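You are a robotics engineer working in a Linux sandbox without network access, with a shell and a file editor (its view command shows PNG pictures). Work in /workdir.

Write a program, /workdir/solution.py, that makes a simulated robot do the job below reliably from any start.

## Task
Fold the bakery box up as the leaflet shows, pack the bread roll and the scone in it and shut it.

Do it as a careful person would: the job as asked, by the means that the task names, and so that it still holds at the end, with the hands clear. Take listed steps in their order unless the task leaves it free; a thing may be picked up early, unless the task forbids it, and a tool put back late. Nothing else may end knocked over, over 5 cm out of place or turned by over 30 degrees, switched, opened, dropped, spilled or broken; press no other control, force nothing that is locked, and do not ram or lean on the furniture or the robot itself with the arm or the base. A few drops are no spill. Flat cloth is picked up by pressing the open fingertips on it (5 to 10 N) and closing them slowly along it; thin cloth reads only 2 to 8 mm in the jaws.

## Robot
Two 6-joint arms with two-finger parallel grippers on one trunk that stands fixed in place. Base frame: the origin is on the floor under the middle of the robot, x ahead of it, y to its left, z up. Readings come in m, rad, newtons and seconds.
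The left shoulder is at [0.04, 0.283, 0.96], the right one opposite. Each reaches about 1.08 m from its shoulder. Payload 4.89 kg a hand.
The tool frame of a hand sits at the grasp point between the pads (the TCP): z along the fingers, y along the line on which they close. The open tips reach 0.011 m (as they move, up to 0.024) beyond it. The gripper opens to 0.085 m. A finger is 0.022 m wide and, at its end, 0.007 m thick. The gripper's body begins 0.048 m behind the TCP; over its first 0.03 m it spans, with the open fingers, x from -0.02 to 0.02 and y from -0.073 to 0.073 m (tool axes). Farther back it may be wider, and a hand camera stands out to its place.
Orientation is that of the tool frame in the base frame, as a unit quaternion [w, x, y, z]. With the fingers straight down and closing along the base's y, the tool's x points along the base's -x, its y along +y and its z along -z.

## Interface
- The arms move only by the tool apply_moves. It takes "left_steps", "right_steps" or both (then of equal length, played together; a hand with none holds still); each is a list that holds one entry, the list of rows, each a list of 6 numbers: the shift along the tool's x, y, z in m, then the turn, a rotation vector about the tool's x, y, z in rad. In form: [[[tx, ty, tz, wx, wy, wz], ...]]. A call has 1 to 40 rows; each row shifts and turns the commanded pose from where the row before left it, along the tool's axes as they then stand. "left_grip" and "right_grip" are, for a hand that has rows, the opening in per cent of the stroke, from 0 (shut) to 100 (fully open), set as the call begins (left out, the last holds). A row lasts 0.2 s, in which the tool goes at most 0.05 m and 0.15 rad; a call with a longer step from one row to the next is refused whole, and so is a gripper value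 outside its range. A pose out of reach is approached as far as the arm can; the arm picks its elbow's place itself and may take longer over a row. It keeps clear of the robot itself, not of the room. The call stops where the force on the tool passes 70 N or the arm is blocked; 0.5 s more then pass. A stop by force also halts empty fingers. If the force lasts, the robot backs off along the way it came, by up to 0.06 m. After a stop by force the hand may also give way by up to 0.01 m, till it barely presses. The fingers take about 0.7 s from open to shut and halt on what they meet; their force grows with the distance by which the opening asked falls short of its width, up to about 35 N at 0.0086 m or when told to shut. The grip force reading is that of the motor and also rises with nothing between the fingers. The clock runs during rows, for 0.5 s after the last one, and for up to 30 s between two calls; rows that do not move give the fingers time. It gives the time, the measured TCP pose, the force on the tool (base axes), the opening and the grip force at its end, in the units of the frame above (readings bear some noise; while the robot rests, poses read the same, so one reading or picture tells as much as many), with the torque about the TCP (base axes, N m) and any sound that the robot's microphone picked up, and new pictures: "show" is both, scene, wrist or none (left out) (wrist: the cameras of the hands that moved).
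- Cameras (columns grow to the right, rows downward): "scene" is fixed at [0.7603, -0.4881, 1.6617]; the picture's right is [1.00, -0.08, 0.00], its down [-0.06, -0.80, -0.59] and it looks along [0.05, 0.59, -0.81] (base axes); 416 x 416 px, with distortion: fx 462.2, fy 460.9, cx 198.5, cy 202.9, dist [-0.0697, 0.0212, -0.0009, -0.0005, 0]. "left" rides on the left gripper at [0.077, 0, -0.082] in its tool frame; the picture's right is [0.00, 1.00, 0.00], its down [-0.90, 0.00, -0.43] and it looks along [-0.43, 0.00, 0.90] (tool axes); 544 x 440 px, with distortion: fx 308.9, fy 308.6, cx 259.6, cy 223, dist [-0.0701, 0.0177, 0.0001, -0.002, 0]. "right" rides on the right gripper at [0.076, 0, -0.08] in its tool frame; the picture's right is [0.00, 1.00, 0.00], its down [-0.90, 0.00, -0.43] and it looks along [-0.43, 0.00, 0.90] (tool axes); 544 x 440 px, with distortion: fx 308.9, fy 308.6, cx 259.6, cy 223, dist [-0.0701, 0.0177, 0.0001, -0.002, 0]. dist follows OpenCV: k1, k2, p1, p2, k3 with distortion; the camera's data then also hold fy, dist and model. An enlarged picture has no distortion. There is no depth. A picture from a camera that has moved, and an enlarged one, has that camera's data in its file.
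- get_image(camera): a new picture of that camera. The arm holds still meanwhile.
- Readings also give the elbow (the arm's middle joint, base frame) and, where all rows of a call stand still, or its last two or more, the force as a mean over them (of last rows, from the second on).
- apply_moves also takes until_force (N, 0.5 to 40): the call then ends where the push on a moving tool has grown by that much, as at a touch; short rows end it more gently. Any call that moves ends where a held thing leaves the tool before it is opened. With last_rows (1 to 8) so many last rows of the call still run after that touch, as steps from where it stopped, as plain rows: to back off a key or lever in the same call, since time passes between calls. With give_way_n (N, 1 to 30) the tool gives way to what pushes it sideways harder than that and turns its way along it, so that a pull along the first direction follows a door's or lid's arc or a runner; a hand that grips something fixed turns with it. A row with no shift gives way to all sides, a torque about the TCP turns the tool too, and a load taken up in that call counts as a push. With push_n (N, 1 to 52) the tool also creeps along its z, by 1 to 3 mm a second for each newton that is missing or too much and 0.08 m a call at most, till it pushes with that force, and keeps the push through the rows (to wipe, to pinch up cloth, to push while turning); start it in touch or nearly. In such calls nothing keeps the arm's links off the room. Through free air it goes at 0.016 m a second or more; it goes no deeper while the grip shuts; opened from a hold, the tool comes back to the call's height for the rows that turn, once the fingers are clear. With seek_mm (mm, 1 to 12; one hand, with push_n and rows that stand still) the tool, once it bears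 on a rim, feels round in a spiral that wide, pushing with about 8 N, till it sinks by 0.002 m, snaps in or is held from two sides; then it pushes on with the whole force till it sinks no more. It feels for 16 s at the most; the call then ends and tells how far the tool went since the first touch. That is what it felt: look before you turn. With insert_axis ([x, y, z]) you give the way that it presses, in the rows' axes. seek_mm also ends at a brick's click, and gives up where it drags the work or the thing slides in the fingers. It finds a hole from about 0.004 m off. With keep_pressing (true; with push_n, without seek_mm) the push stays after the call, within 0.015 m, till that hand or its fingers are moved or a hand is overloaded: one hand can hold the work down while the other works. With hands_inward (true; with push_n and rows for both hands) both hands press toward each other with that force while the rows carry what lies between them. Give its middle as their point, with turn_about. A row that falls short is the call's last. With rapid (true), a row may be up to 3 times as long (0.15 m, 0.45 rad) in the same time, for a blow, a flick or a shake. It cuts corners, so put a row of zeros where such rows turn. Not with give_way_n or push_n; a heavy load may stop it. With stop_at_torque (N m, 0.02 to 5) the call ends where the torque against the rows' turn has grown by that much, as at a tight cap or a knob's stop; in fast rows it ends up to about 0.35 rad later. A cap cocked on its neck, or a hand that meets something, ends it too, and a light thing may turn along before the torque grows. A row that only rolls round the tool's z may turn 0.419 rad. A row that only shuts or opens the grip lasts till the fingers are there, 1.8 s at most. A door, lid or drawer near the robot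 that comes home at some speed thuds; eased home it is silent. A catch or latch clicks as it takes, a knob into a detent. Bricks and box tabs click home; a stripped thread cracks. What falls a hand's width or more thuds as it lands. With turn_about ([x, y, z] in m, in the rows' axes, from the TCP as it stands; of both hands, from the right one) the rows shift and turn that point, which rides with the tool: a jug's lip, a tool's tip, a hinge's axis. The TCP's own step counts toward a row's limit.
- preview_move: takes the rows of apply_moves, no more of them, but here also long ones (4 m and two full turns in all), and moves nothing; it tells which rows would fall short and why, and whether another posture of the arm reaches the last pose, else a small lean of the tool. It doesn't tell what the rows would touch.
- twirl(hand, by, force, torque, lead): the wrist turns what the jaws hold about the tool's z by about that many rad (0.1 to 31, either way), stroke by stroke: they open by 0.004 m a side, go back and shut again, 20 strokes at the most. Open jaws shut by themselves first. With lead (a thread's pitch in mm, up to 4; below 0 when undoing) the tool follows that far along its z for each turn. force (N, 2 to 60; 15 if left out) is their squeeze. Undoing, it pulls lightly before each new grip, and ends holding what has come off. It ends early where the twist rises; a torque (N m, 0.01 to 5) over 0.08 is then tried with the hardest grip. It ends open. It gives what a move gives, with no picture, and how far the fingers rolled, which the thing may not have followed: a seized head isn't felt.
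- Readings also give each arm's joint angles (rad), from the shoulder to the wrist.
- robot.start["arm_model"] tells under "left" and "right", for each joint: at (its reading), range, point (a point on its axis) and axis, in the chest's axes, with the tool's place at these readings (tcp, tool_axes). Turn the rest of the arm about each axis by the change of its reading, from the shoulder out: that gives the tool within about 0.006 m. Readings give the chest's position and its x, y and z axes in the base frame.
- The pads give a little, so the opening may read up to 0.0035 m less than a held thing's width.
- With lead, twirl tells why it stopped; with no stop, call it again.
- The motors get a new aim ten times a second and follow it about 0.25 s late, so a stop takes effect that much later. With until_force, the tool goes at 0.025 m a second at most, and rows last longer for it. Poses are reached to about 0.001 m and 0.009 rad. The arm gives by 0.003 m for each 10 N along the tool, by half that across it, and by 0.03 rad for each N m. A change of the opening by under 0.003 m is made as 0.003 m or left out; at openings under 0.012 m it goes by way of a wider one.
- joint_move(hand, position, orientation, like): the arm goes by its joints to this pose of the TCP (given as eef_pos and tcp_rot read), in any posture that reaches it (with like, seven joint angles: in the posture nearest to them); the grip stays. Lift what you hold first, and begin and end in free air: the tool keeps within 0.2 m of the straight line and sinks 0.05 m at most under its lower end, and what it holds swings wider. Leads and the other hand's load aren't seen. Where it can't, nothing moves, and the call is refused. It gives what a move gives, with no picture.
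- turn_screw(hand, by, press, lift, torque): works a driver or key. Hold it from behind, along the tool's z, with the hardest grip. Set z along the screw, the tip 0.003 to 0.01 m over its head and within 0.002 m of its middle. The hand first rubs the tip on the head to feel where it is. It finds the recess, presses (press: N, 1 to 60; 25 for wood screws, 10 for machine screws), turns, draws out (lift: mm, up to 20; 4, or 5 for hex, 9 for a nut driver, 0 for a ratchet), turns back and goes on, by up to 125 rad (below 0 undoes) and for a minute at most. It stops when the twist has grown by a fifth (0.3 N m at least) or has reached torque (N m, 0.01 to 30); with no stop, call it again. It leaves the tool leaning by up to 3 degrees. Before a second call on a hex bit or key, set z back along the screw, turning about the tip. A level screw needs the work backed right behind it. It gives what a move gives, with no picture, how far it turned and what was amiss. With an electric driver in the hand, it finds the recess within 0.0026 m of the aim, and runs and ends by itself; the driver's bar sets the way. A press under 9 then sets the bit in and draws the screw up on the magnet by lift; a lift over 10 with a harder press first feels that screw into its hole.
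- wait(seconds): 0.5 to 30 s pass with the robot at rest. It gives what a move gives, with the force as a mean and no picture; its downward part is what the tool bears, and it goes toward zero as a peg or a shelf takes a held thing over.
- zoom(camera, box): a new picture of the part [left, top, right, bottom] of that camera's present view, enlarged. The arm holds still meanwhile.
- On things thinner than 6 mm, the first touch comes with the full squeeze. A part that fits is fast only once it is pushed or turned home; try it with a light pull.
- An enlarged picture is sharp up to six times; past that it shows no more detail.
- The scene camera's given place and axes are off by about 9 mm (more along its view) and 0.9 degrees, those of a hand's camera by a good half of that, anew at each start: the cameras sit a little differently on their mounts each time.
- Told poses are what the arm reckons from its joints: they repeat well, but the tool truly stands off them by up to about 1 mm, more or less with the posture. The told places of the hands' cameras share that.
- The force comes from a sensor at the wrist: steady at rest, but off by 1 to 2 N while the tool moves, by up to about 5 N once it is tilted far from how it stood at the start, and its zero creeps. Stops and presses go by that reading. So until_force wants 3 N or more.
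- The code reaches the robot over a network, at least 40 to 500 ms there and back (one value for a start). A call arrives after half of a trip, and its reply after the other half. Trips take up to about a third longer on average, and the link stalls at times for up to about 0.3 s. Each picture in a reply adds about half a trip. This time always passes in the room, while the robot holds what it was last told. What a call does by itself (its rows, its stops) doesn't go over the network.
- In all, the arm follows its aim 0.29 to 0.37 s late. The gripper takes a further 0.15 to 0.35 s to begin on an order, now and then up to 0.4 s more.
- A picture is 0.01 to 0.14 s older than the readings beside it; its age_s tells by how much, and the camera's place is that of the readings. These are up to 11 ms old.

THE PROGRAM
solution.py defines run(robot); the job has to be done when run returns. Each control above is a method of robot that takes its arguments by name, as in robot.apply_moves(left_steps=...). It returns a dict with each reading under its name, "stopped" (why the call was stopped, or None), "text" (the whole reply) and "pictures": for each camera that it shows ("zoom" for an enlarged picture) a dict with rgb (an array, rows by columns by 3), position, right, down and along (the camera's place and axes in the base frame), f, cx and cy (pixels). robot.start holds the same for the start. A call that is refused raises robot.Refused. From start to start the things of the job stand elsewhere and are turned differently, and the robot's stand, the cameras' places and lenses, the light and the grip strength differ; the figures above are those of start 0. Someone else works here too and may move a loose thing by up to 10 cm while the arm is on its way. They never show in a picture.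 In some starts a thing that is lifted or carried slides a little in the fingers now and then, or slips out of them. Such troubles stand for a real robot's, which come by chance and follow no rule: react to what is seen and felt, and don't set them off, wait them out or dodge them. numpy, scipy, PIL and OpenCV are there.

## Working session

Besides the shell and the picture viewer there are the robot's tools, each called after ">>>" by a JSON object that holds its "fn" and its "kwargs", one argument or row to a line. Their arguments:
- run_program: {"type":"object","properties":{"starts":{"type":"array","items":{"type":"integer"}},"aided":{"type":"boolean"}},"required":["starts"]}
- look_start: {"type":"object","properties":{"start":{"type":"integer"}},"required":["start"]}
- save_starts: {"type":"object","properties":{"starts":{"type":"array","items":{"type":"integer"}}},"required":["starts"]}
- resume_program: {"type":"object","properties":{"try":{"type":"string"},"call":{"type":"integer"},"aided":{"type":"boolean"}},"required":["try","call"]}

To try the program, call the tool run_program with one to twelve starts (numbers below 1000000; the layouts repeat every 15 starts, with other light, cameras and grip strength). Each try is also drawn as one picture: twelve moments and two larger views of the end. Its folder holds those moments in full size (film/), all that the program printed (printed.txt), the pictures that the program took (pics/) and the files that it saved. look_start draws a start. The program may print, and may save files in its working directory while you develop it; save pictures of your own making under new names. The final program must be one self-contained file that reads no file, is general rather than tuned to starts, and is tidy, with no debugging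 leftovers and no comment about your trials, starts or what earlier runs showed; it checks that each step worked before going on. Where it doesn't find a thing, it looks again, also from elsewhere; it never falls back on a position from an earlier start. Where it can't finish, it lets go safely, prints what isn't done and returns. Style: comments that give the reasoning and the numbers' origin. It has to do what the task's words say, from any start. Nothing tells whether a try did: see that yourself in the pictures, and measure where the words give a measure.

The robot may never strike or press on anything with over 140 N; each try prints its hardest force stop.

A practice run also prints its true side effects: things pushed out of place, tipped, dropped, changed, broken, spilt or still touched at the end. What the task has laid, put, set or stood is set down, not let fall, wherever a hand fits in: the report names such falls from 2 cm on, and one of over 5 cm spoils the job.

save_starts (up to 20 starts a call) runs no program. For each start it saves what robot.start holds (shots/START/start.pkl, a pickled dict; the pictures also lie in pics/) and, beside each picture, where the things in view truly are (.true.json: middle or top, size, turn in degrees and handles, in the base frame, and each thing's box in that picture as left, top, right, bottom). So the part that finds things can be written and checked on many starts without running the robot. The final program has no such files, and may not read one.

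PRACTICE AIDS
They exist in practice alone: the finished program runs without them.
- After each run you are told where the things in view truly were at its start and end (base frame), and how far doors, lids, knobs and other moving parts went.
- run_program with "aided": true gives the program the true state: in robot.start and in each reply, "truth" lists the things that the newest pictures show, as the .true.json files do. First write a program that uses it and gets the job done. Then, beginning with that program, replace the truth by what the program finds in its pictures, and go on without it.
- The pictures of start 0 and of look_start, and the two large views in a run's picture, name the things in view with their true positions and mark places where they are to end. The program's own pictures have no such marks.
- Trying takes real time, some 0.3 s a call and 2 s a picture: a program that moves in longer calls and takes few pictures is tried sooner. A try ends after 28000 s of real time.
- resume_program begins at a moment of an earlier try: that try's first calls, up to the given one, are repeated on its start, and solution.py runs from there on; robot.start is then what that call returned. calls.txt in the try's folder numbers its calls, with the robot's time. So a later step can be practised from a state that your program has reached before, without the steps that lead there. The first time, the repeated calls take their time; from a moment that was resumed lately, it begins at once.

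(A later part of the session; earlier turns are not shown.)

>>> {"fn": "run_program", "kwargs": {
  "starts": [104,105,110,114],
  "aided": true
}}

```text
start 104: the program ran to its end; ended at 734 s after 279 calls; force stops 0; side effects: none; picture: runs/041_start104/film.png
truly, at the start (base frame, m): bakery box middle [0.537, 0.013, 0.741], turned -83.0 degrees; bread roll middle [0.679, -0.282, 0.768], turned -90.0 degrees; bakery box inside top [0.541, 0.014, 0.742], turned -83.0 degrees; scone middle [0.679, -0.378, 0.768], turned -90.0 degrees; bakery box left wall top middle [0.521, 0.149, 0.741], turned to -0.0 degrees (shut 90.0, open 0.0); bakery box left outer wall middle [0.524, 0.12, 0.741], turned to -0.0 degrees (shut 90.0, open 0.0); bakery box left inner wall middle [0.517, 0.178, 0.741], turned to -0.0 degrees (shut 90.0, open 0.0); bakery box left back ear middle [0.601, 0.122, 0.741], turned to 0.0 degrees (shut 90.0, open 0.0); bakery box left front ear middle [0.45, 0.104, 0.741], turned to -0.0 degrees (shut 90.0, open 0.0); bakery box back wall middle [0.615, 0.022, 0.741], turned to -0.0 degrees (shut 90.0, open 0.0); bakery box left lid wing middle [0.681, 0.124, 0.741], turned to 0.0 degrees (shut 90.0, open 0.0); bakery box front wall middle [0.46, 0.004, 0.741], turned to 0.0 degrees (shut 90.0, open 0.0); bakery box lid middle [0.691, 0.032, 0.741], turned to -0.0 degrees (shut 90.0, open 0.0); cooling board middle [0.679, -0.33, 0.745], turned -180.0 degrees; bakery box right back ear middle [0.625, -0.078, 0.741], turned to 0.0 degrees (shut 90.0, open 0.0); bakery box right outer wall middle [0.55, -0.094, 0.741], turned to -0.0 degrees (shut 90.0, open 0.0)
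truly, at the end (base frame, m): bakery box middle [0.426, 0.009, 0.741], turned -90.0 degrees; bread roll middle [0.679, -0.282, 0.768], turned -90.0 degrees; bakery box inside top [0.43, 0.009, 0.742], turned -90.0 degrees; scone middle [0.679, -0.378, 0.768], turned -90.0 degrees; bakery box tuck flap middle [0.542, 0.009, 0.905], turned to 0.0 degrees (shut 90.0, open 0.0); bakery box lid middle [0.509, 0.009, 0.839], turned to -15.9 degrees (shut 90.0, open 0.0); bakery box right lid wing middle [0.51, -0.083, 0.84], turned to 0.0 degrees (shut 90.0, open 0.0); bakery box left lid wing middle [0.509, 0.102, 0.84], turned to 1.3 degrees (shut 90.0, open 0.0); bakery box back wall middle [0.482, 0.009, 0.768], turned to 79.5 degrees (shut 90.0, open 0.0); bakery box right back ear middle [0.46, -0.071, 0.77], turned to 86.8 degrees (shut 90.0, open 0.0); bakery box left back ear middle [0.46, 0.088, 0.77], turned to 87.4 degrees (shut 90.0, open 0.0); bakery box front wall middle [0.374, 0.009, 0.768], turned to 86.7 degrees (shut 90.0, open 0.0); bakery box right front ear middle [0.396, -0.069, 0.768], turned to 90.5 degrees (shut 90.0, open 0.0); bakery box left front ear middle [0.396, 0.087, 0.768], turned to 90.5 degrees (shut 90.0, open 0.0); bakery box right outer wall middle [0.426, -0.099, 0.741], turned to 0.1 degrees (shut 90.0, open 0.0); bakery box left outer wall middle [0.426, 0.117, 0.741], turned to 0.0 degrees (shut 90.0, open 0.0)
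truly, parts that move: bakery box left wall top turns from 90 (shut) to 0 (open) degrees: -0 at the start, -0 to 0.1 on the way, 0.1 at the end; bakery box left outer wall turns from 90 (shut) to 0 (open) degrees: -0 at the start, -0 to 0.1 on the way, 0 at the end; bakery box left inner wall turns from 90 (shut) to 0 (open) degrees: -0 at the start, -0 to -0 on the way, -0 at the end; bakery box left back ear turns from 90 (shut) to 0 (open) degrees: 0 at the start, -18 to 148.9 on the way, 87.4 at the end; bakery box left front ear turns from 90 (shut) to 0 (open) degrees: -0 at the start, -15.4 to 153.8 on the way, 90.5 at the end; bakery box back wall turns from 90 (shut) to 0 (open) degrees: -0 at the start, -0.5 to 145.6 on the way, 79.5 at the end; bakery box left lid wing turns from 90 (shut) to 0 (open) degrees: 0 at the start, 0 to 2.4 on the way, 1.3 at the end; bakery box front wall turns from 90 (shut) to 0 (open) degrees: 0 at the start, 0 to 145.2 on the way, 86.7 at the end
Trouble at "fold the left ears in": the left hand falls 34 mm short of a pose
The left hand is not clear: the left hand falls 50 mm short of a pose
look: fold the left ears in call 150 B74 F78 lfe-2 lid-17 rbe87 | true B72 F77 lfe-3 lid-16 rbe87
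again: fold the left ears in call 156 B74 F78 lfe-2 lid-18 rbe87 | true B72 F77 lfe-3 lid-16 rbe87
Trouble at "lock the left side wall": the left hand falls 43 mm short of a pose
The left hand is not clear: the left hand falls 33 mm short of a pose
look: lock the left side wall call 198 B85 F85 lbe87 lid-18 rbe87 | true B84 F87 lid-16 rbe87
again: lock the left side wall call 204 B85 F88 lid-17 rbe87 | true B84 F87 lid-16 rbe87
Trouble at "lock the left side wall": the left hand falls 56 mm short of a pose
The left hand is not clear: the left hand falls 47 mm short of a pose
look: lock the left side wall call 228 B85 F85 lid-17 rbe87 | true B84 F87 lid-16 rbe87
again: lock the left side wall call 234 B85 F88 lid-18 rbe87 | true B84 F87 lid-16 rbe87
Trouble at "lock the left side wall": the left hand falls 92 mm short of a pose
look: lock the left side wall call 259 B85 F85 lid-18 rbe87 | true B84 F87 lid-16 rbe87
again: draw the blank to the table's edge call 265 B85 F88 lid-18 | true B84 F87 lid-16 rbe87
LEFT lock the left side wall t=734 B80 F87 lbe87 lid-16 rbe87

start 105: the program ran to its end; ended at 845 s after 371 calls; force stops 0; side effects: none; picture: runs/041_start105/film.png
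truly, at the start (base frame, m): bakery box middle [0.77, 0.078, 0.741], turned -53.0 degrees; bread roll middle [1.024, -0.138, 0.768], turned 108.0 degrees; bakery box inside top [0.773, 0.08, 0.742], turned -53.0 degrees; scone middle [0.994, -0.047, 0.768], turned 108.0 degrees; bakery box left inner wall middle [0.67, 0.21, 0.741], turned to -0.0 degrees (shut 90.0, open 0.0); bakery box left wall top middle [0.687, 0.187, 0.741], turned to -0.0 degrees (shut 90.0, open 0.0); bakery box left back ear middle [0.77, 0.204, 0.741], turned to 0.0 degrees (shut 90.0, open 0.0); bakery box left outer wall middle [0.705, 0.164, 0.741], turned to -0.0 degrees (shut 90.0, open 0.0); bakery box left lid wing middle [0.839, 0.246, 0.741], turned to 0.0 degrees (shut 90.0, open 0.0); bakery box left front ear middle [0.648, 0.112, 0.741], turned to -0.0 degrees (shut 90.0, open 0.0); bakery box right front ear middle [0.77, -0.048, 0.741], turned to -0.0 degrees (shut 90.0, open 0.0); bakery box leaflet middle [0.99, 0.43, 0.873], turned -53.0 degrees; bakery box back wall middle [0.832, 0.125, 0.741], turned to -0.0 degrees (shut 90.0, open 0.0); bakery box lid middle [0.893, 0.171, 0.741], turned to -0.0 degrees (shut 90.0, open 0.0); bakery box right inner wall middle [0.87, -0.054, 0.741], turned to -0.0 degrees (shut 90.0, open 0.0); bakery box right wall top middle [0.853, -0.032, 0.741], turned to -0.0 degrees (shut 90.0, open 0.0)
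truly, at the end (base frame, m): bakery box left wall top middle [0.574, 0.243, 0.795], turned to 92.4 degrees (shut 90.0, open 0.0); bakery box left outer wall middle [0.573, 0.245, 0.768], turned to 89.5 degrees (shut 90.0, open 0.0); bakery box right front ear middle [0.628, 0.092, 0.767], turned to 89.4 degrees (shut 90.0, open 0.0); bakery box right wall top middle [0.654, 0.107, 0.795], turned to 89.5 degrees (shut 90.0, open 0.0); bakery box left inner wall middle [0.576, 0.241, 0.769], turned to 86.8 degrees (shut 90.0, open 0.0); bakery box left lid wing middle [0.577, 0.236, 0.774], turned to 92.8 degrees (shut 90.0, open 0.0); bakery box right outer wall middle [0.655, 0.105, 0.768], turned to 89.5 degrees (shut 90.0, open 0.0); bakery box right lid wing middle [0.649, 0.113, 0.774], turned to 93.4 degrees (shut 90.0, open 0.0); bakery box right inner wall middle [0.652, 0.11, 0.769], turned to 89.8 degrees (shut 90.0, open 0.0); bakery box front wall middle [0.57, 0.149, 0.768], turned to 89.4 degrees (shut 90.0, open 0.0); bakery box tuck flap middle [0.571, 0.15, 0.769], turned to 89.2 degrees (shut 90.0, open 0.0); bakery box lid middle [0.614, 0.175, 0.794], turned to 90.4 degrees (shut 90.0, open 0.0); bakery box back wall middle [0.658, 0.201, 0.768], turned to 90.9 degrees (shut 90.0, open 0.0)
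truly, parts that move: bakery box left inner wall turns from 90 (shut) to 0 (open) degrees: -0 at the start, -0 to 105.6 on the way, 86.8 at the end; bakery box left wall top turns from 90 (shut) to 0 (open) degrees: -0 at the start, -0 to 97.7 on the way, 92.4 at the end; bakery box left back ear turns from 90 (shut) to 0 (open) degrees: 0 at the start, -17.3 to 149 on the way, 89.5 at the end; bakery box left outer wall turns from 90 (shut) to 0 (open) degrees: -0 at the start, -0 to 90.3 on the way, 89.5 at the end; bakery box left lid wing turns from 90 (shut) to 0 (open) degrees: 0 at the start, 0 to 158.4 on the way, 92.8 at the end; bakery box left front ear turns from 90 (shut) to 0 (open) degrees: -0 at the start, -14.1 to 153.2 on the way, 89.4 at the end; bakery box right front ear turns from 90 (shut) to 0 (open) degrees: -0 at the start, -14.1 to 154.1 on the way, 89.4 at the end; bakery box back wall turns from 90 (shut) to 0 (open) degrees: -0 at the start, -0.6 to 145.4 on the way, 90.9 at the end
ALL DONE t=845 B91 F89 flap89 li87 lid90 lw93 rw93

start 110: the program ran to its end; ended at 928 s after 434 calls; force stops 0; side effects: none; picture: runs/041_start110/film.png
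truly, at the start (base frame, m): bakery box middle [0.674, -0.026, 0.741], turned -5.0 degrees; bread roll middle [0.802, -0.372, 0.768], turned 139.0 degrees; bakery box inside top [0.674, -0.022, 0.742], turned -5.0 degrees; scone middle [0.73, -0.309, 0.768], turned 139.0 degrees; bakery box left lid wing middle [0.596, 0.138, 0.741], turned to 0.0 degrees (shut 90.0, open 0.0); bakery box left back ear middle [0.581, 0.059, 0.741], turned to 0.0 degrees (shut 90.0, open 0.0); bakery box lid middle [0.687, 0.129, 0.741], turned to -0.0 degrees (shut 90.0, open 0.0); bakery box back wall middle [0.681, 0.052, 0.741], turned to -0.0 degrees (shut 90.0, open 0.0); bakery box tuck flap middle [0.694, 0.202, 0.741], turned to -0.0 degrees (shut 90.0, open 0.0); bakery box left outer wall middle [0.566, -0.016, 0.741], turned to -0.0 degrees (shut 90.0, open 0.0); bakery box left wall top middle [0.537, -0.014, 0.741], turned to -0.0 degrees (shut 90.0, open 0.0); bakery box left inner wall middle [0.509, -0.011, 0.741], turned to -0.0 degrees (shut 90.0, open 0.0); bakery box right lid wing middle [0.78, 0.122, 0.741], turned to 0.0 degrees (shut 90.0, open 0.0); bakery box right back ear middle [0.781, 0.042, 0.741], turned to 0.0 degrees (shut 90.0, open 0.0); bakery box left front ear middle [0.567, -0.093, 0.741], turned to -0.0 degrees (shut 90.0, open 0.0); bakery box front wall middle [0.667, -0.103, 0.741], turned to 0.0 degrees (shut 90.0, open 0.0)
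truly, at the end (base frame, m): bakery box middle [0.564, 0.006, 0.741], turned -90.0 degrees; bread roll middle [0.816, -0.377, 0.768], turned 138.0 degrees; bakery box inside top [0.568, 0.006, 0.742], turned -90.0 degrees; scone middle [0.576, 0.032, 0.76], turned 140.0 degrees; bakery box tuck flap middle [0.651, 0.006, 0.913], turned to 0.0 degrees (shut 90.0, open 0.0); bakery box lid middle [0.63, 0.006, 0.843], turned to -16.0 degrees (shut 90.0, open 0.0); bakery box right lid wing middle [0.631, -0.086, 0.844], turned to 0.0 degrees (shut 90.0, open 0.0); bakery box left lid wing middle [0.629, 0.099, 0.844], turned to 1.3 degrees (shut 90.0, open 0.0); bakery box right wall top middle [0.565, -0.073, 0.795], turned to 90.3 degrees (shut 90.0, open 0.0); bakery box left wall top middle [0.564, 0.084, 0.795], turned to 89.2 degrees (shut 90.0, open 0.0); bakery box back wall middle [0.616, 0.006, 0.768], turned to 89.4 degrees (shut 90.0, open 0.0); bakery box right back ear middle [0.594, -0.073, 0.767], turned to 89.4 degrees (shut 90.0, open 0.0); bakery box right inner wall middle [0.565, -0.07, 0.769], turned to 88.9 degrees (shut 90.0, open 0.0); bakery box left inner wall middle [0.564, 0.081, 0.769], turned to 90.1 degrees (shut 90.0, open 0.0); bakery box right outer wall middle [0.565, -0.075, 0.768], turned to 89.5 degrees (shut 90.0, open 0.0); bakery box left outer wall middle [0.564, 0.087, 0.768], turned to 89.5 degrees (shut 90.0, open 0.0)
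truly, parts that move: bakery box left lid wing turns from 90 (shut) to 0 (open) degrees: 0 at the start, 0 to 1.4 on the way, 1.3 at the end; bakery box left back ear turns from 90 (shut) to 0 (open) degrees: 0 at the start, -19.3 to 147.1 on the way, 89.4 at the end; bakery box lid turns from 90 (shut) to 0 (open) degrees: -0 at the start, -34.4 to 0.9 on the way, -16 at the end; bakery box back wall turns from 90 (shut) to 0 (open) degrees: -0 at the start, -0.5 to 146 on the way, 89.4 at the end; bakery box tuck flap turns from 90 (shut) to 0 (open) degrees: -0 at the start, -0 to -0 on the way, 0 at the end; bakery box left outer wall turns from 90 (shut) to 0 (open) degrees: -0 at the start, -0 to 90.4 on the way, 89.5 at the end; bakery box left wall top turns from 90 (shut) to 0 (open) degrees: -0 at the start, -0 to 102.1 on the way, 89.2 at the end; bakery box left inner wall turns from 90 (shut) to 0 (open) degrees: -0 at the start, -0 to 97.5 on the way, 90.1 at the end
again: pack the other pastry call 304 B91 F89 lbe82 li83 lid-18 rbe83 ri84 | true B89 F89 lid-16
again: pack the other pastry call 330 B91 F89 lbe81 li83 lid-18 rbe83 ri84 | true B89 F89 lid-16
again: pack the other pastry call 355 B91 F89 lbe81 li83 lid-18 rbe83 ri83 | true B89 F89 lid-16
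again: pack the other pastry call 380 B91 F89 lbe81 li82 lid-18 rbe83 ri83 | true B89 F89 lid-16
again: pack the other pastry call 406 B91 F89 lbe80 li82 lid-18 rbe83 ri83 | true B89 F89 lid-16
LEFT pack the other pastry t=928 B89 F89 lid-16

start 114: the program ran to its end; ended at 697 s after 269 calls; force stops 3, the hardest at 125 N; side effects: none; picture: runs/041_start114/film.png
truly, at the start (base frame, m): bakery box middle [0.795, -0.09, 0.741], turned -74.0 degrees; bread roll middle [0.902, -0.337, 0.768], turned -68.0 degrees; bakery box inside top [0.799, -0.089, 0.742], turned -74.0 degrees; scone middle [0.937, -0.426, 0.768], turned -68.0 degrees; bakery box left front ear middle [0.694, -0.015, 0.741], turned to -0.0 degrees (shut 90.0, open 0.0); bakery box left inner wall middle [0.749, 0.069, 0.741], turned to -0.0 degrees (shut 90.0, open 0.0); bakery box left wall top middle [0.757, 0.042, 0.741], turned to -0.0 degrees (shut 90.0, open 0.0); bakery box left outer wall middle [0.765, 0.014, 0.741], turned to -0.0 degrees (shut 90.0, open 0.0); bakery box front wall middle [0.721, -0.112, 0.741], turned to 0.0 degrees (shut 90.0, open 0.0); bakery box right front ear middle [0.75, -0.208, 0.741], turned to -0.0 degrees (shut 90.0, open 0.0); bakery box left back ear middle [0.84, 0.028, 0.741], turned to 0.0 degrees (shut 90.0, open 0.0); bakery box right inner wall middle [0.842, -0.249, 0.741], turned to -0.0 degrees (shut 90.0, open 0.0); bakery box right wall top middle [0.834, -0.222, 0.741], turned to -0.0 degrees (shut 90.0, open 0.0); bakery box right outer wall middle [0.826, -0.194, 0.741], turned to -0.0 degrees (shut 90.0, open 0.0); bakery box back wall middle [0.87, -0.068, 0.741], turned to -0.0 degrees (shut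 90.0, open 0.0)
truly, at the end (base frame, m): bakery box middle [0.674, -0.028, 0.741], turned -87.0 degrees; bread roll middle [0.902, -0.337, 0.768], turned -68.0 degrees; bakery box inside top [0.678, -0.028, 0.742], turned -87.0 degrees; bakery box tuck flap middle [0.765, -0.024, 0.912], turned to 0.0 degrees (shut 90.0, open 0.0); bakery box lid middle [0.742, -0.025, 0.842], turned to -16.2 degrees (shut 90.0, open 0.0); bakery box left lid wing middle [0.738, 0.067, 0.844], turned to 1.3 degrees (shut 90.0, open 0.0); bakery box right lid wing middle [0.747, -0.118, 0.844], turned to 0.0 degrees (shut 90.0, open 0.0); bakery box left wall top middle [0.671, 0.051, 0.795], turned to 89.6 degrees (shut 90.0, open 0.0); bakery box back wall middle [0.726, -0.026, 0.768], turned to 88.1 degrees (shut 90.0, open 0.0); bakery box left back ear middle [0.7, 0.052, 0.767], turned to 89.4 degrees (shut 90.0, open 0.0); bakery box right back ear middle [0.707, -0.107, 0.767], turned to 86.5 degrees (shut 90.0, open 0.0); bakery box left inner wall middle [0.671, 0.048, 0.769], turned to 89.6 degrees (shut 90.0, open 0.0); bakery box left outer wall middle [0.67, 0.053, 0.768], turned to 89.5 degrees (shut 90.0, open 0.0); bakery box front wall middle [0.622, -0.03, 0.768], turned to 88.2 degrees (shut 90.0, open 0.0); bakery box left front ear middle [0.641, 0.049, 0.767], turned to 89.4 degrees (shut 90.0, open 0.0); bakery box right front ear middle [0.648, -0.108, 0.767], turned to 88.8 degrees (shut 90.0, open 0.0)
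truly, parts that move: bakery box left front ear turns from 90 (shut) to 0 (open) degrees: -0 at the start, -13.7 to 155.7 on the way, 89.4 at the end; bakery box left inner wall turns from 90 (shut) to 0 (open) degrees: -0 at the start, -0 to 93.1 on the way, 89.6 at the end; bakery box left wall top turns from 90 (shut) to 0 (open) degrees: -0 at the start, -0 to 100.1 on the way, 89.6 at the end; bakery box left outer wall turns from 90 (shut) to 0 (open) degrees: -0 at the start, -0 to 90.4 on the way, 89.5 at the end; bakery box front wall turns from 90 (shut) to 0 (open) degrees: 0 at the start, -0.2 to 144.5 on the way, 88.2 at the end; bakery box right front ear turns from 90 (shut) to 0 (open) degrees: -0 at the start, -13.7 to 151.3 on the way, 88.8 at the end; bakery box left back ear turns from 90 (shut) to 0 (open) degrees: 0 at the start, -16.6 to 148.6 on the way, 89.4 at the end; bakery box right inner wall turns from 90 (shut) to 0 (open) degrees: -0 at the start, -0 to -0 on the way, -0 at the end
Trouble at "lock the right side wall": stopped in row 4 (right hand): the force on the tool passed its limit at 125 N (the readings are from after the stop); the commanded pose is now the measured one
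look: lock the right side wall call 225 B89 F87 lbe87 li87 lid-17 rbe86 | true B88 F88 lid-16 rbe87
again: lock the right side wall call 231 B89 F87 lbe87 li87 lid-17 rbe86 | true B88 F88 lid-16 rbe87
Trouble at "lock the right side wall": stopped in row 4 (right hand): the force on the tool passed its limit at 105 N (the readings are from after the stop); the commanded pose is now the measured one
look: lock the right side wall call 243 B89 F87 lbe87 li87 lid-17 rbe86 | true B88 F88 lid-16 rbe86
again: lock the right side wall call 249 B89 F88 lbe87 li85 lid-17 rbe86 | true B88 F88 lid-16 rbe86
Trouble at "lock the right side wall": stopped in row 4 (right hand): the force on the tool passed its limit at 114 N (the readings are from after the stop); the commanded pose is now the measured one
look: lock the right side wall call 261 B89 F88 lbe87 li85 lid-17 rbe86 | true B88 F88 lid-16 rbe86
LEFT lock the right side wall t=697 B88 F88 lid-16 rbe86
```

```bash
cd /workdir; python3 tools/tr.py 041/114 180 228 | cut -c1-190; grep -n "== done\|# survey\|# calibrate" runs/041_start114/trace.txt | cut -c1-170 | head -12
```

```text
180 wait fold_side:425>straighten:368 |     
181  straighten:369>swing:287 L[-41 -84 27] F1,-1,2 | F86    
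182  fold_side:425>straighten:371 L[-188 12 117] F2,-1,2 |     
183  fold_side:425>straighten:365 L[-155 94 109] F-4,4,1 |     
184  fold_side:425>straighten:365 L[-155 95 57] F-3,4,1 |     
185  fold_side:425>straighten:366 L[-45 84 28] F-3,5,1 |     
186  straighten:367>swing:287 L[-45 59 45] F-4,8,1 | B92 (-0.5 -1.0 y0.9)   
187 wait fold_side:425>straighten:368 |     
188  straighten:369>swing:287 L[-45 84 28] F-3,4,1 | B83    
189  fold_side:425>straighten:371 L[-173 -12 98] F-3,5,1 |     
190  fold_side:429>raise_side:377 L[-216 -44 91] F0,2,2 |     
191  fold_side:429>raise_side:377 L[-216 -44 -33] F0,2,2 |     
192  fold_side:429>raise_side:378 L[-186 -44 -33] F-1,2,2 |     
193  fold_side:429>raise_side:380 L[-152 -1 53] F-1,3,1 | li7 lo40 lt8    
194  fold_side:429>raise_side:381 L[-163 -0 42] F-2,3,2 w48.0/0.0 | li6 lo46 lt7    
195  fold_side:429>raise_side:385 L[-64 -1 27] F-1,2,2 | B84 lbe. li25 lo. lt.    
196  fold_side:430>lock_side:403 L[-65 -1 22] F0,2,2 w38.4/0.2 | li36 lt94    
197  fold_side:430>lock_side:403 L[-67 -0 19] F1,1,2 w32.0/0.6 | B85 li43 lt98    
198  fold_side:430>lock_side:403 L[-70 -1 17] w25.2/0.5 | li51 lt100    
199  fold_side:430>lock_side:403 L[-74 -0 16] F0,1,2 w18.0/0.8 | B86 li63 (-1.5 -1.0 y-0.1)   STOP let go
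200  fold_side:430>lock_side:403 | li62    
201  fold_side:430>lock_side:403 L[-75 -0 16] F3,0,2 | li67 lt98    
202  fold_side:430>lock_side:403 L[-79 -0 14] F-1,0,3 w6.4/1.9 | B88 F88 li93 lt87   !!click 
203  fold_side:430>lock_side:404 L[-79 -0 6] F-2,0,0 R[78 7 2] F1,1,3 | li. lt. (-0.5 -1.0 y-0.1)   STOP let go
204  fold_side:430>lock_side:404 R[78 7 2] F0,-1,18 |     
205  fold_side:430>lock_side:405 |     
206  fold_side:430>lock_side:407 L[-79 -0 6] w29.6/0.0 |     
207  fold_side:430>lock_side:408 L[-79 -0 81] |     
208  attempt:696>fold_side:431 R[78 6 85] |     
  # locate True q0.87 err (0.4 1.4 0.7 y0.3)
===== 7 lock the right side wall
215  hold_side:341>press:293 L[-78 7 86] w30.4/0.0 |  (-0.4 -1.4 y-0.3)   
216  hold_side:341>press:293 L[-78 6 22] |     
217  hold_side:341>press:294 L[-75 7 1] F3,-1,15 w32.4/2.7 |     
218  fold_side:429>raise_side:377 R[215 -44 90] F-1,2,0 w0.0/11.8 |     
219  fold_side:429>raise_side:377 L[-75 6 2] F-1,-1,4 w30.8/0.0 R[214 -44 -1] F-2,-2,1 |     STOP stopped in row 4 (right hand): the force on the tool passed its limit at 125 N (the readin
220  attempt:700>retreat:682 R[214 -44 -1] F-2,-2,1 w11.6/0.1 |     
221  attempt:700>retreat:684 R[244 -49 40] F-1,2,0 |     
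222  attempt:700>retreat:685 R[243 -49 196] F-1,2,0 |     
223  attempt:700>retreat:682 L[-75 6 2] w42.3/0.1 |  (1.6 -1.5 y-0.3)   
224  attempt:700>retreat:684 L[-76 1 52] |     
225  attempt:700>retreat:685 L[-76 1 192] |     
===== 7 lock the right side wall (look)
17:  # survey box err (1.9 -4.8 11.0 y0.6) edge err 2.5 z11.0 y-0.31
20:== done 0 call 15 box (790.9 -93.2 751.0 y-73.4) 
60:  # calibrate box err (0.6 1.1 0.7 y0.3) edge err 1.2 z0.7 y0.10
88:== done 1 call 75 box (674.4 -24.2 740.7 y-89.8) 
118:== done 2 call 102 box (672.3 -24.3 740.7 y-88.3) B84 lbe-4 lid-18 rbe-4
138:== done 3 call 119 box (674.3 -24.5 740.7 y-87.8) B84 F86 lbe-4 lid-18 rbe-4
166:== done 4 call 144 box (673.2 -24.4 740.7 y-87.7) B73 F78 lbe-4 lid-19 rbe87
195:== done 5 call 170 box (674.1 -23.5 740.7 y-87.9) B74 F77 lbe87 lid-19 rbe87
242:== done 6 call 214 box (674.4 -23.3 740.7 y-87.7) B89 F87 lbe87 li87 lid-17 rbe86
255:== done 7 call 225 box (674.4 -23.3 740.7 y-87.7) B89 F87 lbe87 li87 lid-17 rbe86
264:== done 7 call 231 box (674.2 -24.7 740.7 y-87.6) B89 F87 lbe87 li87 lid-17 rbe86
278:== done 7 call 243 box (674.2 -24.7 740.7 y-87.6) B89 F87 lbe87 li87 lid-17 rbe86
```

View /workdir/runs/041_start105/film.png

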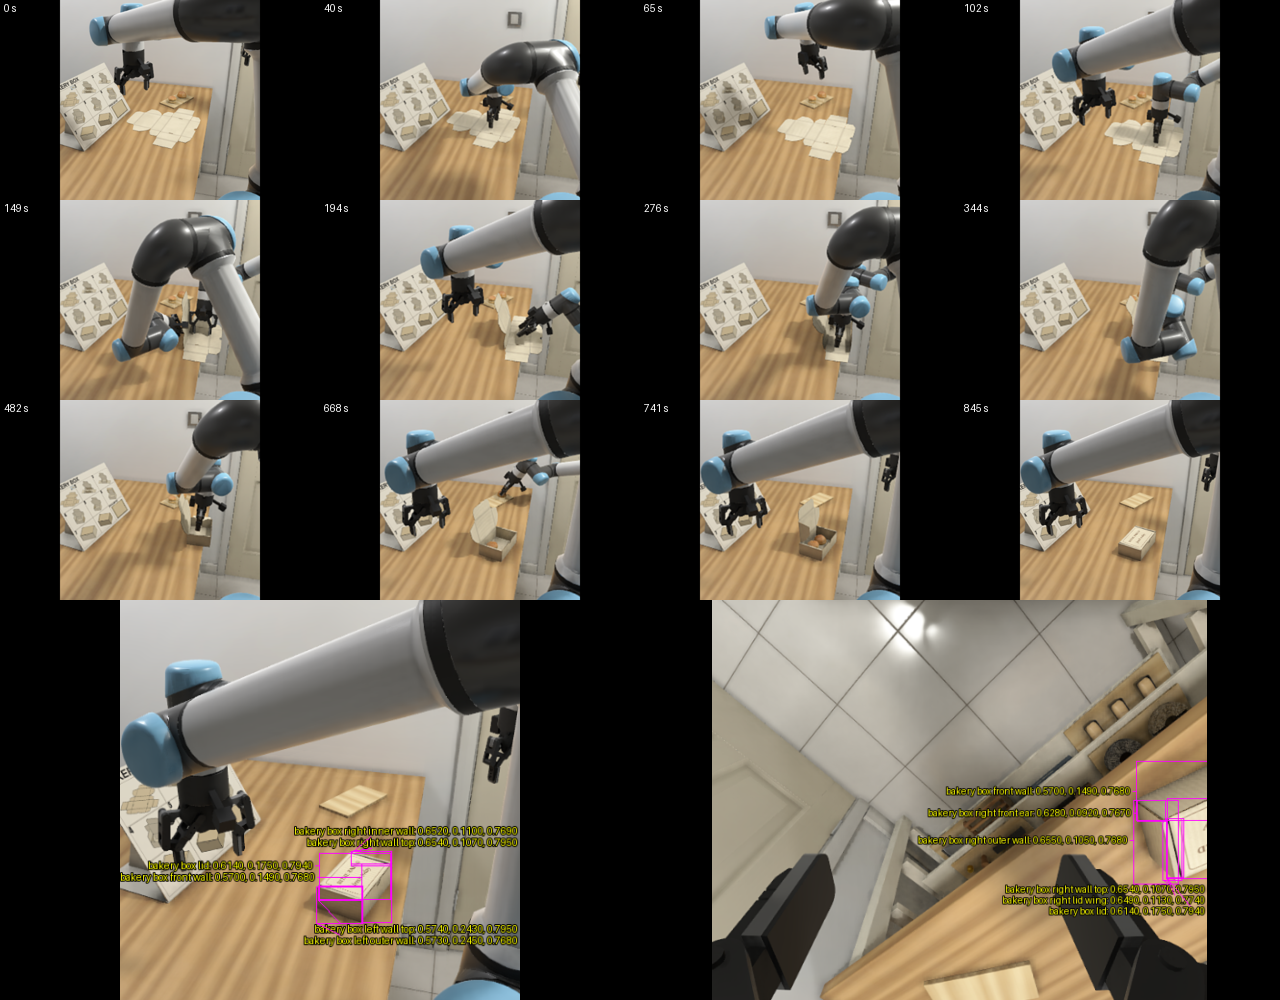

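```bash
cd /workdir; for s in 104 105 110; do grep "== done\|# calibrate" runs/041_start$s/trace.txt | cut -c1-110 | head -9; done; python3 tools/tr.py 041/104 134 150 | cut -c1-170;  python3 tools/tr.py 041/104 172 192 | cut -c1-170
```

```text
== done 0 call 16 box (538.2 8.9 745.6 y-83.0) 
  # calibrate box err (0.8 -1.0 0.3 y0.5) edge err 0.5 z0.3 y0.04
== done 1 call 62 box (424.0 11.7 740.3 y-89.6) 
== done 2 call 89 box (422.1 11.6 740.3 y-88.5) B84 lbe-7 lid-17 rbe-6
== done 3 call 106 box (422.2 11.4 740.3 y-88.2) B84 F87 lbe-6 lfe-2 lid-18 rbe-6 rfe-3
== done 4 call 132 box (422.1 11.4 740.3 y-88.1) B74 F78 lbe-6 lfe-2 lid-17 rbe87
== done 5 call 150 box (422.1 11.4 740.3 y-88.1) B74 F78 lfe-2 lid-17 rbe87
== done 5 call 156 box (422.5 11.6 740.3 y-88.2) B74 F78 lfe-2 lid-18 rbe87
== done 5 call 173 box (423.1 11.3 740.3 y-88.3) B75 F78 lbe87 lid-18 rbe87
== done 0 call 16 box (774.3 76.9 742.6 y-53.1) 
  # calibrate box err (-0.8 0.5 0.5 y-0.7) edge err -6.5 z0.5 y-0.37
== done 1 call 74 box (637.7 35.0 740.5 y-45.7) 
== done 2 call 101 box (636.6 32.3 740.5 y-43.7) B83 lbe-4 lid-16 rbe-5
== done 3 call 118 box (637.3 33.3 740.5 y-43.0) B84 F86 lbe-5 lfe-3 lid-18 rbe-5 rfe-4
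== done 4 call 144 box (637.8 32.5 740.5 y-43.0) B74 F77 lbe-5 lid-17
== done 5 call 169 box (637.5 33.6 740.5 y-43.0) B73 F76 lbe87 lid-19 rbe86
== done 6 call 215 box (637.2 34.4 740.5 y-43.5) B89 F87 lbe87 lid-18 rbe86
== done 7 call 243 box (635.5 38.1 740.5 y-43.7) B91 F88 lbe86 li86 lid-18 lt87 rbe86 rt96
== done 0 call 15 box (679.3 -30.6 740.4 y-5.2) 
  # calibrate box err (-0.1 -0.2 0.1 y-0.3) edge err 0.4 z0.1 y-0.02
== done 1 call 75 box (523.1 22.0 740.1 y-90.9) 
== done 2 call 102 box (521.0 22.3 740.1 y-89.4) B85 lbe-7 lid-18 rbe-7
== done 3 call 119 box (520.7 21.1 740.1 y-89.2) B84 F87 lbe-6 lfe-5 lid-17 rbe-7 rfe-6
== done 4 call 145 box (520.5 22.5 740.1 y-89.1) B74 F78 lbe-7 lfe-5 lid-17 rbe86
== done 5 call 170 box (521.0 21.8 740.1 y-89.2) B74 F78 lbe85 lid-18 rbe86
== done 6 call 214 box (520.2 23.5 740.1 y-88.6) B89 F89 lbe83 li86 lid-17 rbe84
== done 7 call 241 box (520.6 23.4 740.1 y-88.5) B91 F89 lbe83 li84 lid-18 rbe84
134  hold_side:341>press:293 R[78 6 22] |     
135  hold_side:341>press:294 R[78 6 2] F2,-4,21 |     
136  fold_ears:417>ear:351 L[-142 90 101] w0.0/27.7 |     
137  fold_ears:417>ear:351 L[-142 90 12] |     
138  fold_ears:417>ear:352 L[-112 70 12] | B79 lbe6    
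139  ear:353>swing:287 L[-57 32 21] | B74 lbe149    
140 wait fold_ears:417>ear:354 |     
141  ear:355>swing:287 L[-103 32 21] | B72 lbe.    
142  fold_ears:417>ear:357 L[-144 18 77] |     
143  fold_ears:417>ear:351 L[-144 19 101] |     
144  fold_ears:417>ear:351 L[-139 -86 98] |     
145  fold_ears:417>ear:351 L[-138 -86 47] |     
146  attempt:700>retreat:682 L[-138 -87 47] w12.1/0.1 |     
147  attempt:700>retreat:684 |     
148  attempt:700>retreat:682 R[78 6 4] w42.8/0.2 |     
149  attempt:700>retreat:684 R[79 0 45] |     
150  attempt:700>retreat:685 R[78 1 193] |     
===== 5 fold the left ears in (look)
  # locate True q0.91 err (0.7 0.0 0.3 y-0.3)
===== 6 lock the left side wall
174  press:292>park:54 L[-339 28 238] |  (-0.7 -0.0 y0.3)   
175  hold_side:341>press:293 R[78 5 87] w29.9/0.1 |     
176  hold_side:341>press:293 R[78 6 23] |     
177  hold_side:341>press:294 R[78 6 2] F2,-2,21 |     
178  fold_side:425>straighten:365 L[-61 -113 99] w0.0/26.5 |  (-0.7 1.0 y0.3)   
179  fold_side:425>straighten:365 L[-62 -113 77] |     
180  fold_side:425>straighten:366 L[-41 -83 27] |     
181  straighten:367>swing:287 L[-45 -58 44] F-1,-2,0 | F92    
182 wait fold_side:425>straighten:368 |     
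183  straighten:369>swing:287 L[-41 -84 28] | F87    
184  fold_side:425>straighten:371 L[-187 12 119] |     
185  fold_side:425>straighten:365 L[-155 95 108] F-2,0,-2 |     
186  fold_side:425>straighten:365 L[-155 94 58] F-2,1,-2 |     
187  fold_side:425>straighten:366 L[-45 85 28] F-1,0,-2 |     
188  straighten:367>swing:287 L[-45 59 44] F-1,3,-2 | B92 (-0.7 -0.0 y0.3)   
189 wait fold_side:425>straighten:368 |     
190  straighten:369>swing:287 L[-45 85 28] F-2,0,-1 | B84    
191  fold_side:425>straighten:371 L[-173 -11 98] F-1,1,-2 |     
192  fold_side:429>raise_side:377 L[-216 -44 90] |     
```

```bash
cd /workdir; python3 tools/tr.py 041/110 252 330 | cut -c1-170
```

```text
  # locate True q0.87 err (0.5 0.4 0.1 y0.5) lbe83/89 li83/90 rbe84/89
===== 9 pack one pastry
253  pick:481>look:39 R[321 212 133] |  (-0.5 -0.4 y-0.5)   
  # pastries reach 140 seen ['318 165', '375 234'] true ['380 234 28', '316 163 28']
256  pack:546>pick:491 R[318 164 126] w78.1/0.0 |     
257  pack:546>pick:491 R[318 164 92] |     
258 PIC pick:492>picture:31 |     
  # pastries reach 14 seen ['318 163'] true ['380 234 28', '316 163 28']
259  pick:496>feel_down:237 R[318 164 51] |     
260  pick:496>feel_down:239 R[318 164 10] |     STOP touch
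261  pick:496>feel_down:241 |     
262  pack:546>pick:500 R[318 164 31] |     
263  pack:546>pick:504 R[319 164 26] F0,0,-2 w63.9/0.0 |     
264  pack:546>pick:504 R[319 164 26] w61.1/0.0 |     
265  pack:546>pick:504 R[319 164 25] w58.0/0.1 |     
266  pack:546>pick:504 R[319 164 24] w55.2/0.0 |     
267  pack:546>pick:504 R[318 164 24] w52.1/0.0 |   802 -372 768; 730 -311 768;  
268  pack:546>pick:504 R[318 164 23] w48.0/0.9 |   802 -372 768; 730 -312 768;  
269  pack:546>pick:506 R[318 164 23] w45.9/2.4 |     
270  pack:549>bring_over:527 R[319 164 41] F1,0,-2 |   802 -372 768; 730 -312 786;  
271  pack:549>bring_over:527 R[190 19 40] |   802 -372 768; 583 -185 785;  
272  pack:549>bring_over:527 R[191 19 89] F1,0,-2 |   802 -372 768; 583 -185 833;  
273  pack:549>bring_over:527 R[-27 13 89] |   802 -372 768; 575 32 833;  
274  pack:550>set_down:534 R[-27 13 15] |   802 -372 768; 575 32 760;  
275  pack:550>set_down:535 R[-27 13 16] w56.1/0.0 |   802 -372 768; 576 32 760;  
276  attempt:696>pack:554 R[-27 13 91] F1,0,-2 |     
  # locate True q0.90 err (-0.0 0.4 0.1 y0.4) lbe82/89 li83/90 rbe84/89
  # pastries reach 80 seen ['-26 14'] true ['380 235 28', '-26 12 20']
===== 10 pack the other pastry
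281  pick:481>look:39 R[349 266 133] F1,-1,-2 |  (0.0 -0.4 y-0.4)   
  # pastries reach 140 seen ['381 239'] true ['380 235 28', '-26 12 20']
284  pack:546>pick:491 R[381 238 127] w78.1/0.1 |     
285  pack:546>pick:491 R[381 239 92] |     
286 PIC pick:492>picture:31 |     
  # pastries reach 14 seen ['377 233'] true ['380 235 28', '-26 12 20']
287  pick:496>feel_down:237 R[381 239 52] |     
288  pick:496>feel_down:239 R[381 239 10] |     STOP touch
289  pick:496>feel_down:241 |     
290  pack:546>pick:500 R[381 238 31] F1,0,-2 |     
291  pack:546>pick:504 R[381 238 26] F1,0,-2 w63.9/0.1 |     
292  pack:546>pick:504 R[381 238 26] F1,0,-2 w60.8/0.1 |     
293  pack:546>pick:504 R[381 238 25] F1,0,-2 w58.0/0.1 |     
294  pack:546>pick:504 R[381 238 24] F1,0,-2 w54.9/0.3 |   802 -373 768; 576 32 760;  
295  pack:546>pick:504 R[381 238 24] w51.5/0.2 |   803 -374 768; 576 32 760;  STOP let go
296  pack:546>pick:504 L[-358 -121 239] |   803 -373 768; 576 32 760;  
297  pack:546>pick:506 R[381 238 25] w58.9/0.0 |     STOP let go
298  pack:546>pick:506 R[380 239 24] w49.6/3.5 |   804 -373 768; 576 32 760;  
299  pack:549>bring_over:527 R[380 239 37] w48.0/0.1 |     STOP let go
300  attempt:696>pack:554 R[380 239 89] |     
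  # locate True q0.89 err (0.2 0.6 0.1 y0.5) lbe82/89 li83/90 rbe83/89 ri84/89
  # pastries reach 80 seen ['-26 14'] true ['381 236 28', '-26 12 20']
===== 10 pack the other pastry
305  pick:481>look:39 R[346 267 129] F1,0,-2 |  (-0.2 -0.6 y-0.5)   
  # pastries reach 140 seen ['381 240'] true ['381 236 28', '-26 12 20']
309  pack:546>pick:491 R[346 267 129] F1,0,-2 |     
310  pack:546>pick:491 R[381 240 126] w78.1/0.1 |     
311  pack:546>pick:491 R[381 240 92] |     
312 PIC pick:492>picture:31 |     
  # pastries reach 14 seen ['379 238'] true ['381 236 28', '-26 12 20']
313  pick:496>feel_down:237 R[381 240 52] |     
314  pick:496>feel_down:239 R[380 240 10] |     STOP touch
315  pick:496>feel_down:241 |     
316  pack:546>pick:500 R[380 240 31] |     
317  pack:546>pick:504 R[380 240 27] w63.9/0.0 |     
318  pack:546>pick:504 R[380 240 26] w60.8/0.1 |     
319  pack:546>pick:504 R[380 240 25] w57.7/0.0 |     
320  pack:546>pick:504 R[380 240 25] w54.9/0.0 |     
321  pack:546>pick:504 R[380 240 24] w52.1/0.5 |     
322  pack:546>pick:504 R[381 240 26] w58.3/0.0 |   805 -374 768; 576 32 760;  STOP let go
323  pack:546>pick:504 R[381 240 24] w49.3/2.9 |   805 -373 768; 576 32 760;  
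324  pack:546>pick:506 R[381 240 24] F1,0,2 w46.8/4.3 |   804 -373 768; 576 32 760;  
325  pack:549>bring_over:527 R[381 239 41] F1,0,-2 |   808 -374 768; 576 32 760;  STOP let go
326  attempt:696>pack:554 R[381 239 89] w44.3/0.1 |     
  # locate True q0.90 err (0.2 0.6 0.1 y0.5) lbe81/89 li83/90 rbe83/89 ri84/89
  # pastries reach 80 seen ['-26 14'] true ['382 240 28', '-26 12 20']
===== 10 pack the other pastry
```

```bash
cd /workdir; grep -E "^(29[4-9]|32[1-6]) " runs/041_start110/trace.txt | cut -c1-420 | sed -e 's/attempt:696>//' -e 's/B89 F89.*rt9[01]//'; grep -E "^ *(29[4-9]|32[1-6])[ :.]" runs/041_start110/calls.txt | cut -c1-200; python3 tools/tr.py 041/110 340 440 | grep -v "pick:49\|/0.[01] |  *$" | cut -c1-120; python3 tools/tr.py 041/105 255 315 | grep "pick:50\|bring_over\|set_down\|# past" | cut -c1-130
```

```text
294 674  pack:546>pick:504 R[381 238 24] F[1.1 0.1 -1.6] w54.9/0.3 | B89 F89 lid-16 ~lid ~B ~F ~rfe 802 -373 768; 576 32 760;
295 676  pack:546>pick:504 R[381 238 24] F[1.1 -0.0 -1.0] w51.5/0.2 | B89 F89 lid-16 ~lid ~B ~F ~rfe 803 -374 768; 576 32 760; STOP stopped in row 6 (right hand): the held thing left the tool; the commanded pose is now the measured one
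296 677  pack:546>pick:504 L[-358 -121 239] F[-0.4 0.0 -0.1] w84.9/0.1 R[381 239 24] F[1.0 -0.9 -0.1] w52.1/0.8 | B89 F89 lid-16 ~lid ~B ~F ~rfe 803 -373 768; 576 32 760;
297 680  pack:546>pick:506 R[381 238 25] F[1.0 -0.6 -0.4] w58.9/0.0 | B89 F89 lid-16 ~lid ~B ~F ~rfe STOP stopped in row 6 (right hand): the held thing left the tool; the commanded pose is now the measured one
298 681  pack:546>pick:506 L[-358 -121 239] F[-0.3 0.2 0.1] w84.9/0.0 R[380 239 24] F[1.1 -0.4 1.3] w49.6/3.5 | B89 F89 lid-16 ~lid ~B ~F ~rfe 804 -373 768; 576 32 760;
299 682  pack:549>bring_over:527 R[380 239 37] F[0.6 0.5 -1.1] w48.0/0.1 | B89 F89 lid-16 ~lid ~B ~F ~rfe STOP stopped in row 4 (right hand): the held thing left the tool; the commanded pose is now the measured one
321 722  pack:546>pick:504 R[380 240 24] F[0.6 0.1 -0.4] w52.1/0.5 | B89 F89 lid-16 ~lid ~B ~F ~rfe
322 725  pack:546>pick:504 R[381 240 26] F[0.5 -0.3 0.1] w58.3/0.0 | B89 F89 lid-16 ~lid ~B ~F ~rfe 805 -374 768; 576 32 760; STOP stopped in row 6 (right hand): the held thing left the tool; the commanded pose is now the measured one
323 726  pack:546>pick:504 L[-359 -121 239] F[-0.2 0.0 0.3] w84.9/0.1 R[381 240 24] F[0.7 0.3 1.2] w49.3/2.9 | B89 F89 lid-16 ~lid ~B ~F ~rfe 805 -373 768; 576 32 760;
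324 728  pack:546>pick:506 R[381 240 24] F[1.0 -0.2 1.7] w46.8/4.3 | B89 F89 lid-16 ~lid ~B ~F ~rfe 804 -373 768; 576 32 760;
325 730  pack:549>bring_over:527 R[381 239 41] F[0.9 -0.5 -1.7] w47.7/0.1 | B89 F89 lid-16 ~lid ~B ~F ~rfe 808 -374 768; 576 32 760; STOP stopped in row 6 (right hand): the held thing left the tool; the commanded pose is now the measured one
326 732  pack:554 R[381 239 89] F[0.0 0.1 -0.8] w44.3/0.1 | B89 F89 lid-16 ~lid ~B ~F ~rfe
294 674.1 s apply_moves
295 676.2 s apply_moves
296 677.2 s apply_moves
297 679.8 s apply_moves
298 680.8 s apply_moves
299 682.0 s apply_moves
321 722.4 s apply_moves
322 724.6 s apply_moves
323 725.6 s apply_moves
324 728.0 s apply_moves
325 730.3 s apply_moves
326 731.9 s apply_moves
342  pack:546>pick:500 R[383 244 31] |     
347  pack:546>pick:504 R[383 244 24] w52.7/0.9 |   808 -376 768; 576 32 760;  
348  pack:546>pick:506 R[383 243 25] w58.3/0.4 |   809 -376 768; 576 32 760;  STOP let go
349  pack:546>pick:506 R[383 243 24] w49.3/3.2 |   808 -376 768; 576 32 760;  
350  pack:549>bring_over:527 R[382 244 36] w47.7/0.0 |   809 -376 768; 576 32 760;  STOP let go
351  attempt:696>pack:554 R[382 244 89] F0,0,-2 |     
  # locate True q0.91 err (0.6 0.6 0.1 y0.6) lbe81/89 li83/90 rbe83/89 ri83/89
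  # pastries reach 80 seen ['-26 14'] true ['384 240 28', '-26 12 20']
===== 10 pack the other pastry
356  pick:481>look:39 R[349 272 129] |  (-0.6 -0.6 y-0.6)   
  # pastries reach 140 seen ['385 243'] true ['384 240 28', '-26 12 20']
  # pastries reach 14 seen ['381 243'] true ['384 240 28', '-26 12 20']
367  pack:546>pick:500 R[385 243 31] |     
372  pack:546>pick:504 R[384 243 24] w52.4/0.6 |   809 -377 768; 576 32 760;  
373  pack:546>pick:506 R[385 242 25] w58.3/0.0 |   811 -377 768; 576 32 760;  STOP let go
374  pack:546>pick:506 R[385 243 24] F1,0,2 w49.6/3.0 |     
375  pack:549>bring_over:527 R[384 242 35] F1,0,-2 w48.0/0.0 |   812 -377 768; 576 32 760;  STOP let go
376  attempt:696>pack:554 R[384 242 89] |     
  # locate True q0.90 err (0.4 0.7 0.1 y0.6) lbe81/89 li82/90 rbe83/89 ri83/89
  # pastries reach 80 seen ['-26 14'] true ['385 243 28', '-26 12 20']
===== 10 pack the other pastry
381  pick:481>look:39 R[350 272 129] F1,-1,-2 |  (-0.4 -0.7 y-0.6)   
  # pastries reach 140 seen ['384 247'] true ['385 243 28', '-26 12 20']
  # pastries reach 14 seen ['382 245'] true ['385 243 28', '-26 12 20']
392  pack:546>pick:500 R[385 247 31] F0,0,-2 |     
397  pack:546>pick:504 R[385 247 24] w52.4/0.2 |     
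398  pack:546>pick:504 R[385 247 24] w50.8/5.1 |   813 -377 768; 576 32 760;  STOP let go
399  pack:546>pick:504 |   812 -377 768; 576 32 760;  
400  pack:546>pick:506 R[385 246 24] F1,0,2 w47.1/3.4 |     
401  pack:549>bring_over:527 R[384 246 37] w45.3/0.1 |   813 -377 768; 576 32 760;  STOP let go
402  attempt:696>pack:554 R[384 247 89] |     
  # locate True q0.89 err (0.3 0.5 0.1 y0.5) lbe80/89 li82/90 rbe83/89 ri83/89
  # pastries reach 80 seen ['-26 14'] true ['385 245 28', '-26 12 20']
===== 10 pack the other pastry
407  pick:481>look:39 R[350 277 129] F0,0,-2 |  (-0.3 -0.5 y-0.5)   
  # pastries reach 140 seen ['384 249'] true ['385 245 28', '-26 12 20']
  # pastries reach 14 seen ['382 247'] true ['385 245 28', '-26 12 20']
418  pack:546>pick:500 R[384 249 31] |     
420  pack:546>pick:504 R[384 249 26] w61.1/0.2 |     
423  pack:546>pick:504 R[384 249 24] w52.4/0.4 |   813 -376 768; 576 32 760;  
424  pack:546>pick:504 R[383 249 25] w49.3/1.3 |   814 -376 768; 576 32 760;  STOP let go
425  pack:546>pick:504 |   815 -377 768; 576 32 760;  
426  pack:546>pick:506 R[384 250 24] F1,-1,2 w46.5/3.9 |     
427  pack:549>bring_over:527 R[384 250 38] |   816 -377 768; 576 32 760;  STOP let go
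428  attempt:696>pack:554 R[384 250 89] |     
  # locate True q0.90 err (0.2 0.4 0.1 y0.5) lbe80/89 li82/90 rbe82/89 ri81/89
  # pastries reach 80 seen ['-26 14'] true ['385 248 28', '-26 12 20']
433  retreat:682 |  (-0.2 -0.4 y-0.5)   
434  retreat:682 |     
  # pastries reach 140 seen ['394 226', '482 211'] true ['479 207 28', '385 226 28']
  # pastries reach 14 seen ['387 230'] true ['479 207 28', '385 226 28']
266  pack:546>pick:500 R[394 222 35] |     
267  pack:546>pick:504 R[394 225 32] w64.4/0.0 |     
268  pack:546>pick:504 R[394 225 31] w61.2/0.0 |   1024 -138 768; 995 -48 768;  
269  pack:546>pick:504 R[394 225 31] w58.5/0.1 |   1024 -138 768; 997 -49 768;  
270  pack:546>pick:504 R[393 226 30] w55.3/0.1 |   1024 -138 768; 998 -50 768;  
271  pack:546>pick:504 R[393 226 29] w51.7/0.5 |   1024 -138 768; 999 -51 768;  
272  pack:546>pick:504 R[393 226 29] w48.8/1.2 |     
273  pack:546>pick:506 R[394 227 29] w46.1/2.0 |   1024 -138 768; 1000 -51 768;  
274  pack:549>bring_over:527 R[393 227 46] |   1024 -138 768; 1000 -51 786;  
275  pack:549>bring_over:527 R[190 20 48] |   1024 -138 768; 720 23 787;  
276  pack:549>bring_over:527 R[190 20 96] |   1024 -138 768; 720 23 836;  
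277  pack:549>bring_over:527 R[-28 14 96] |   1024 -138 768; 607 209 835;  
278  pack:550>set_down:534 R[-28 14 24] |  (1.9 -0.1 y0.4) 1024 -138 768; 606 210 763;  STOP touch
279  pack:550>set_down:535 R[-28 12 26] w55.6/0.1 |   1024 -138 768; 607 209 760;  
  # pastries reach 80 seen ['-28 16'] true ['479 203 28', '-29 14 20']
  # pastries reach 140 seen ['489 204'] true ['479 203 28', '-29 14 20']
  # pastries reach 14 seen ['482 199'] true ['479 203 28', '-29 14 20']
294  pack:546>pick:500 R[489 200 36] |     
295  pack:546>pick:504 R[489 202 32] w64.4/0.1 |   1025 -138 768; 607 209 760;  
296  pack:546>pick:504 R[489 203 31] w61.2/0.1 |   1026 -140 768; 607 209 760;  
297  pack:546>pick:504 R[489 203 31] w58.5/0.1 |   1027 -141 768; 607 209 760;  
298  pack:546>pick:504 R[489 204 30] w55.3/0.0 |   1028 -142 768; 607 209 760;  
299  pack:546>pick:504 R[489 204 29] w51.7/0.0 |   1029 -144 768; 607 209 760;  
300  pack:546>pick:504 R[489 204 29] w48.8/0.3 |   1031 -144 768; 607 209 760;  
301  pack:546>pick:504 R[489 204 29] w45.2/1.1 |     
302  pack:546>pick:506 R[489 205 29] w43.5/3.5 |     
303  pack:549>bring_over:527 R[489 204 47] |   1031 -144 786; 607 209 760;  
304  pack:549>bring_over:527 R[189 20 47] |   721 25 786; 607 209 760;  
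305  pack:549>bring_over:527 R[190 20 96] |   722 24 835; 607 209 760;  
306  pack:549>bring_over:527 R[31 -5 95] |   621 149 834; 607 209 760;  
307  pack:550>set_down:534 R[31 -5 26] |   621 150 765; 607 209 760;  STOP touch
308  pack:550>set_down:535 R[32 -6 27] w53.2/0.1 |  (3.0 -2.5 y1.2) 622 148 760; 607 209 760;  
  # pastries reach 80 seen ['31 1', '-34 17'] true ['30 -4 20', '-30 14 20']
```

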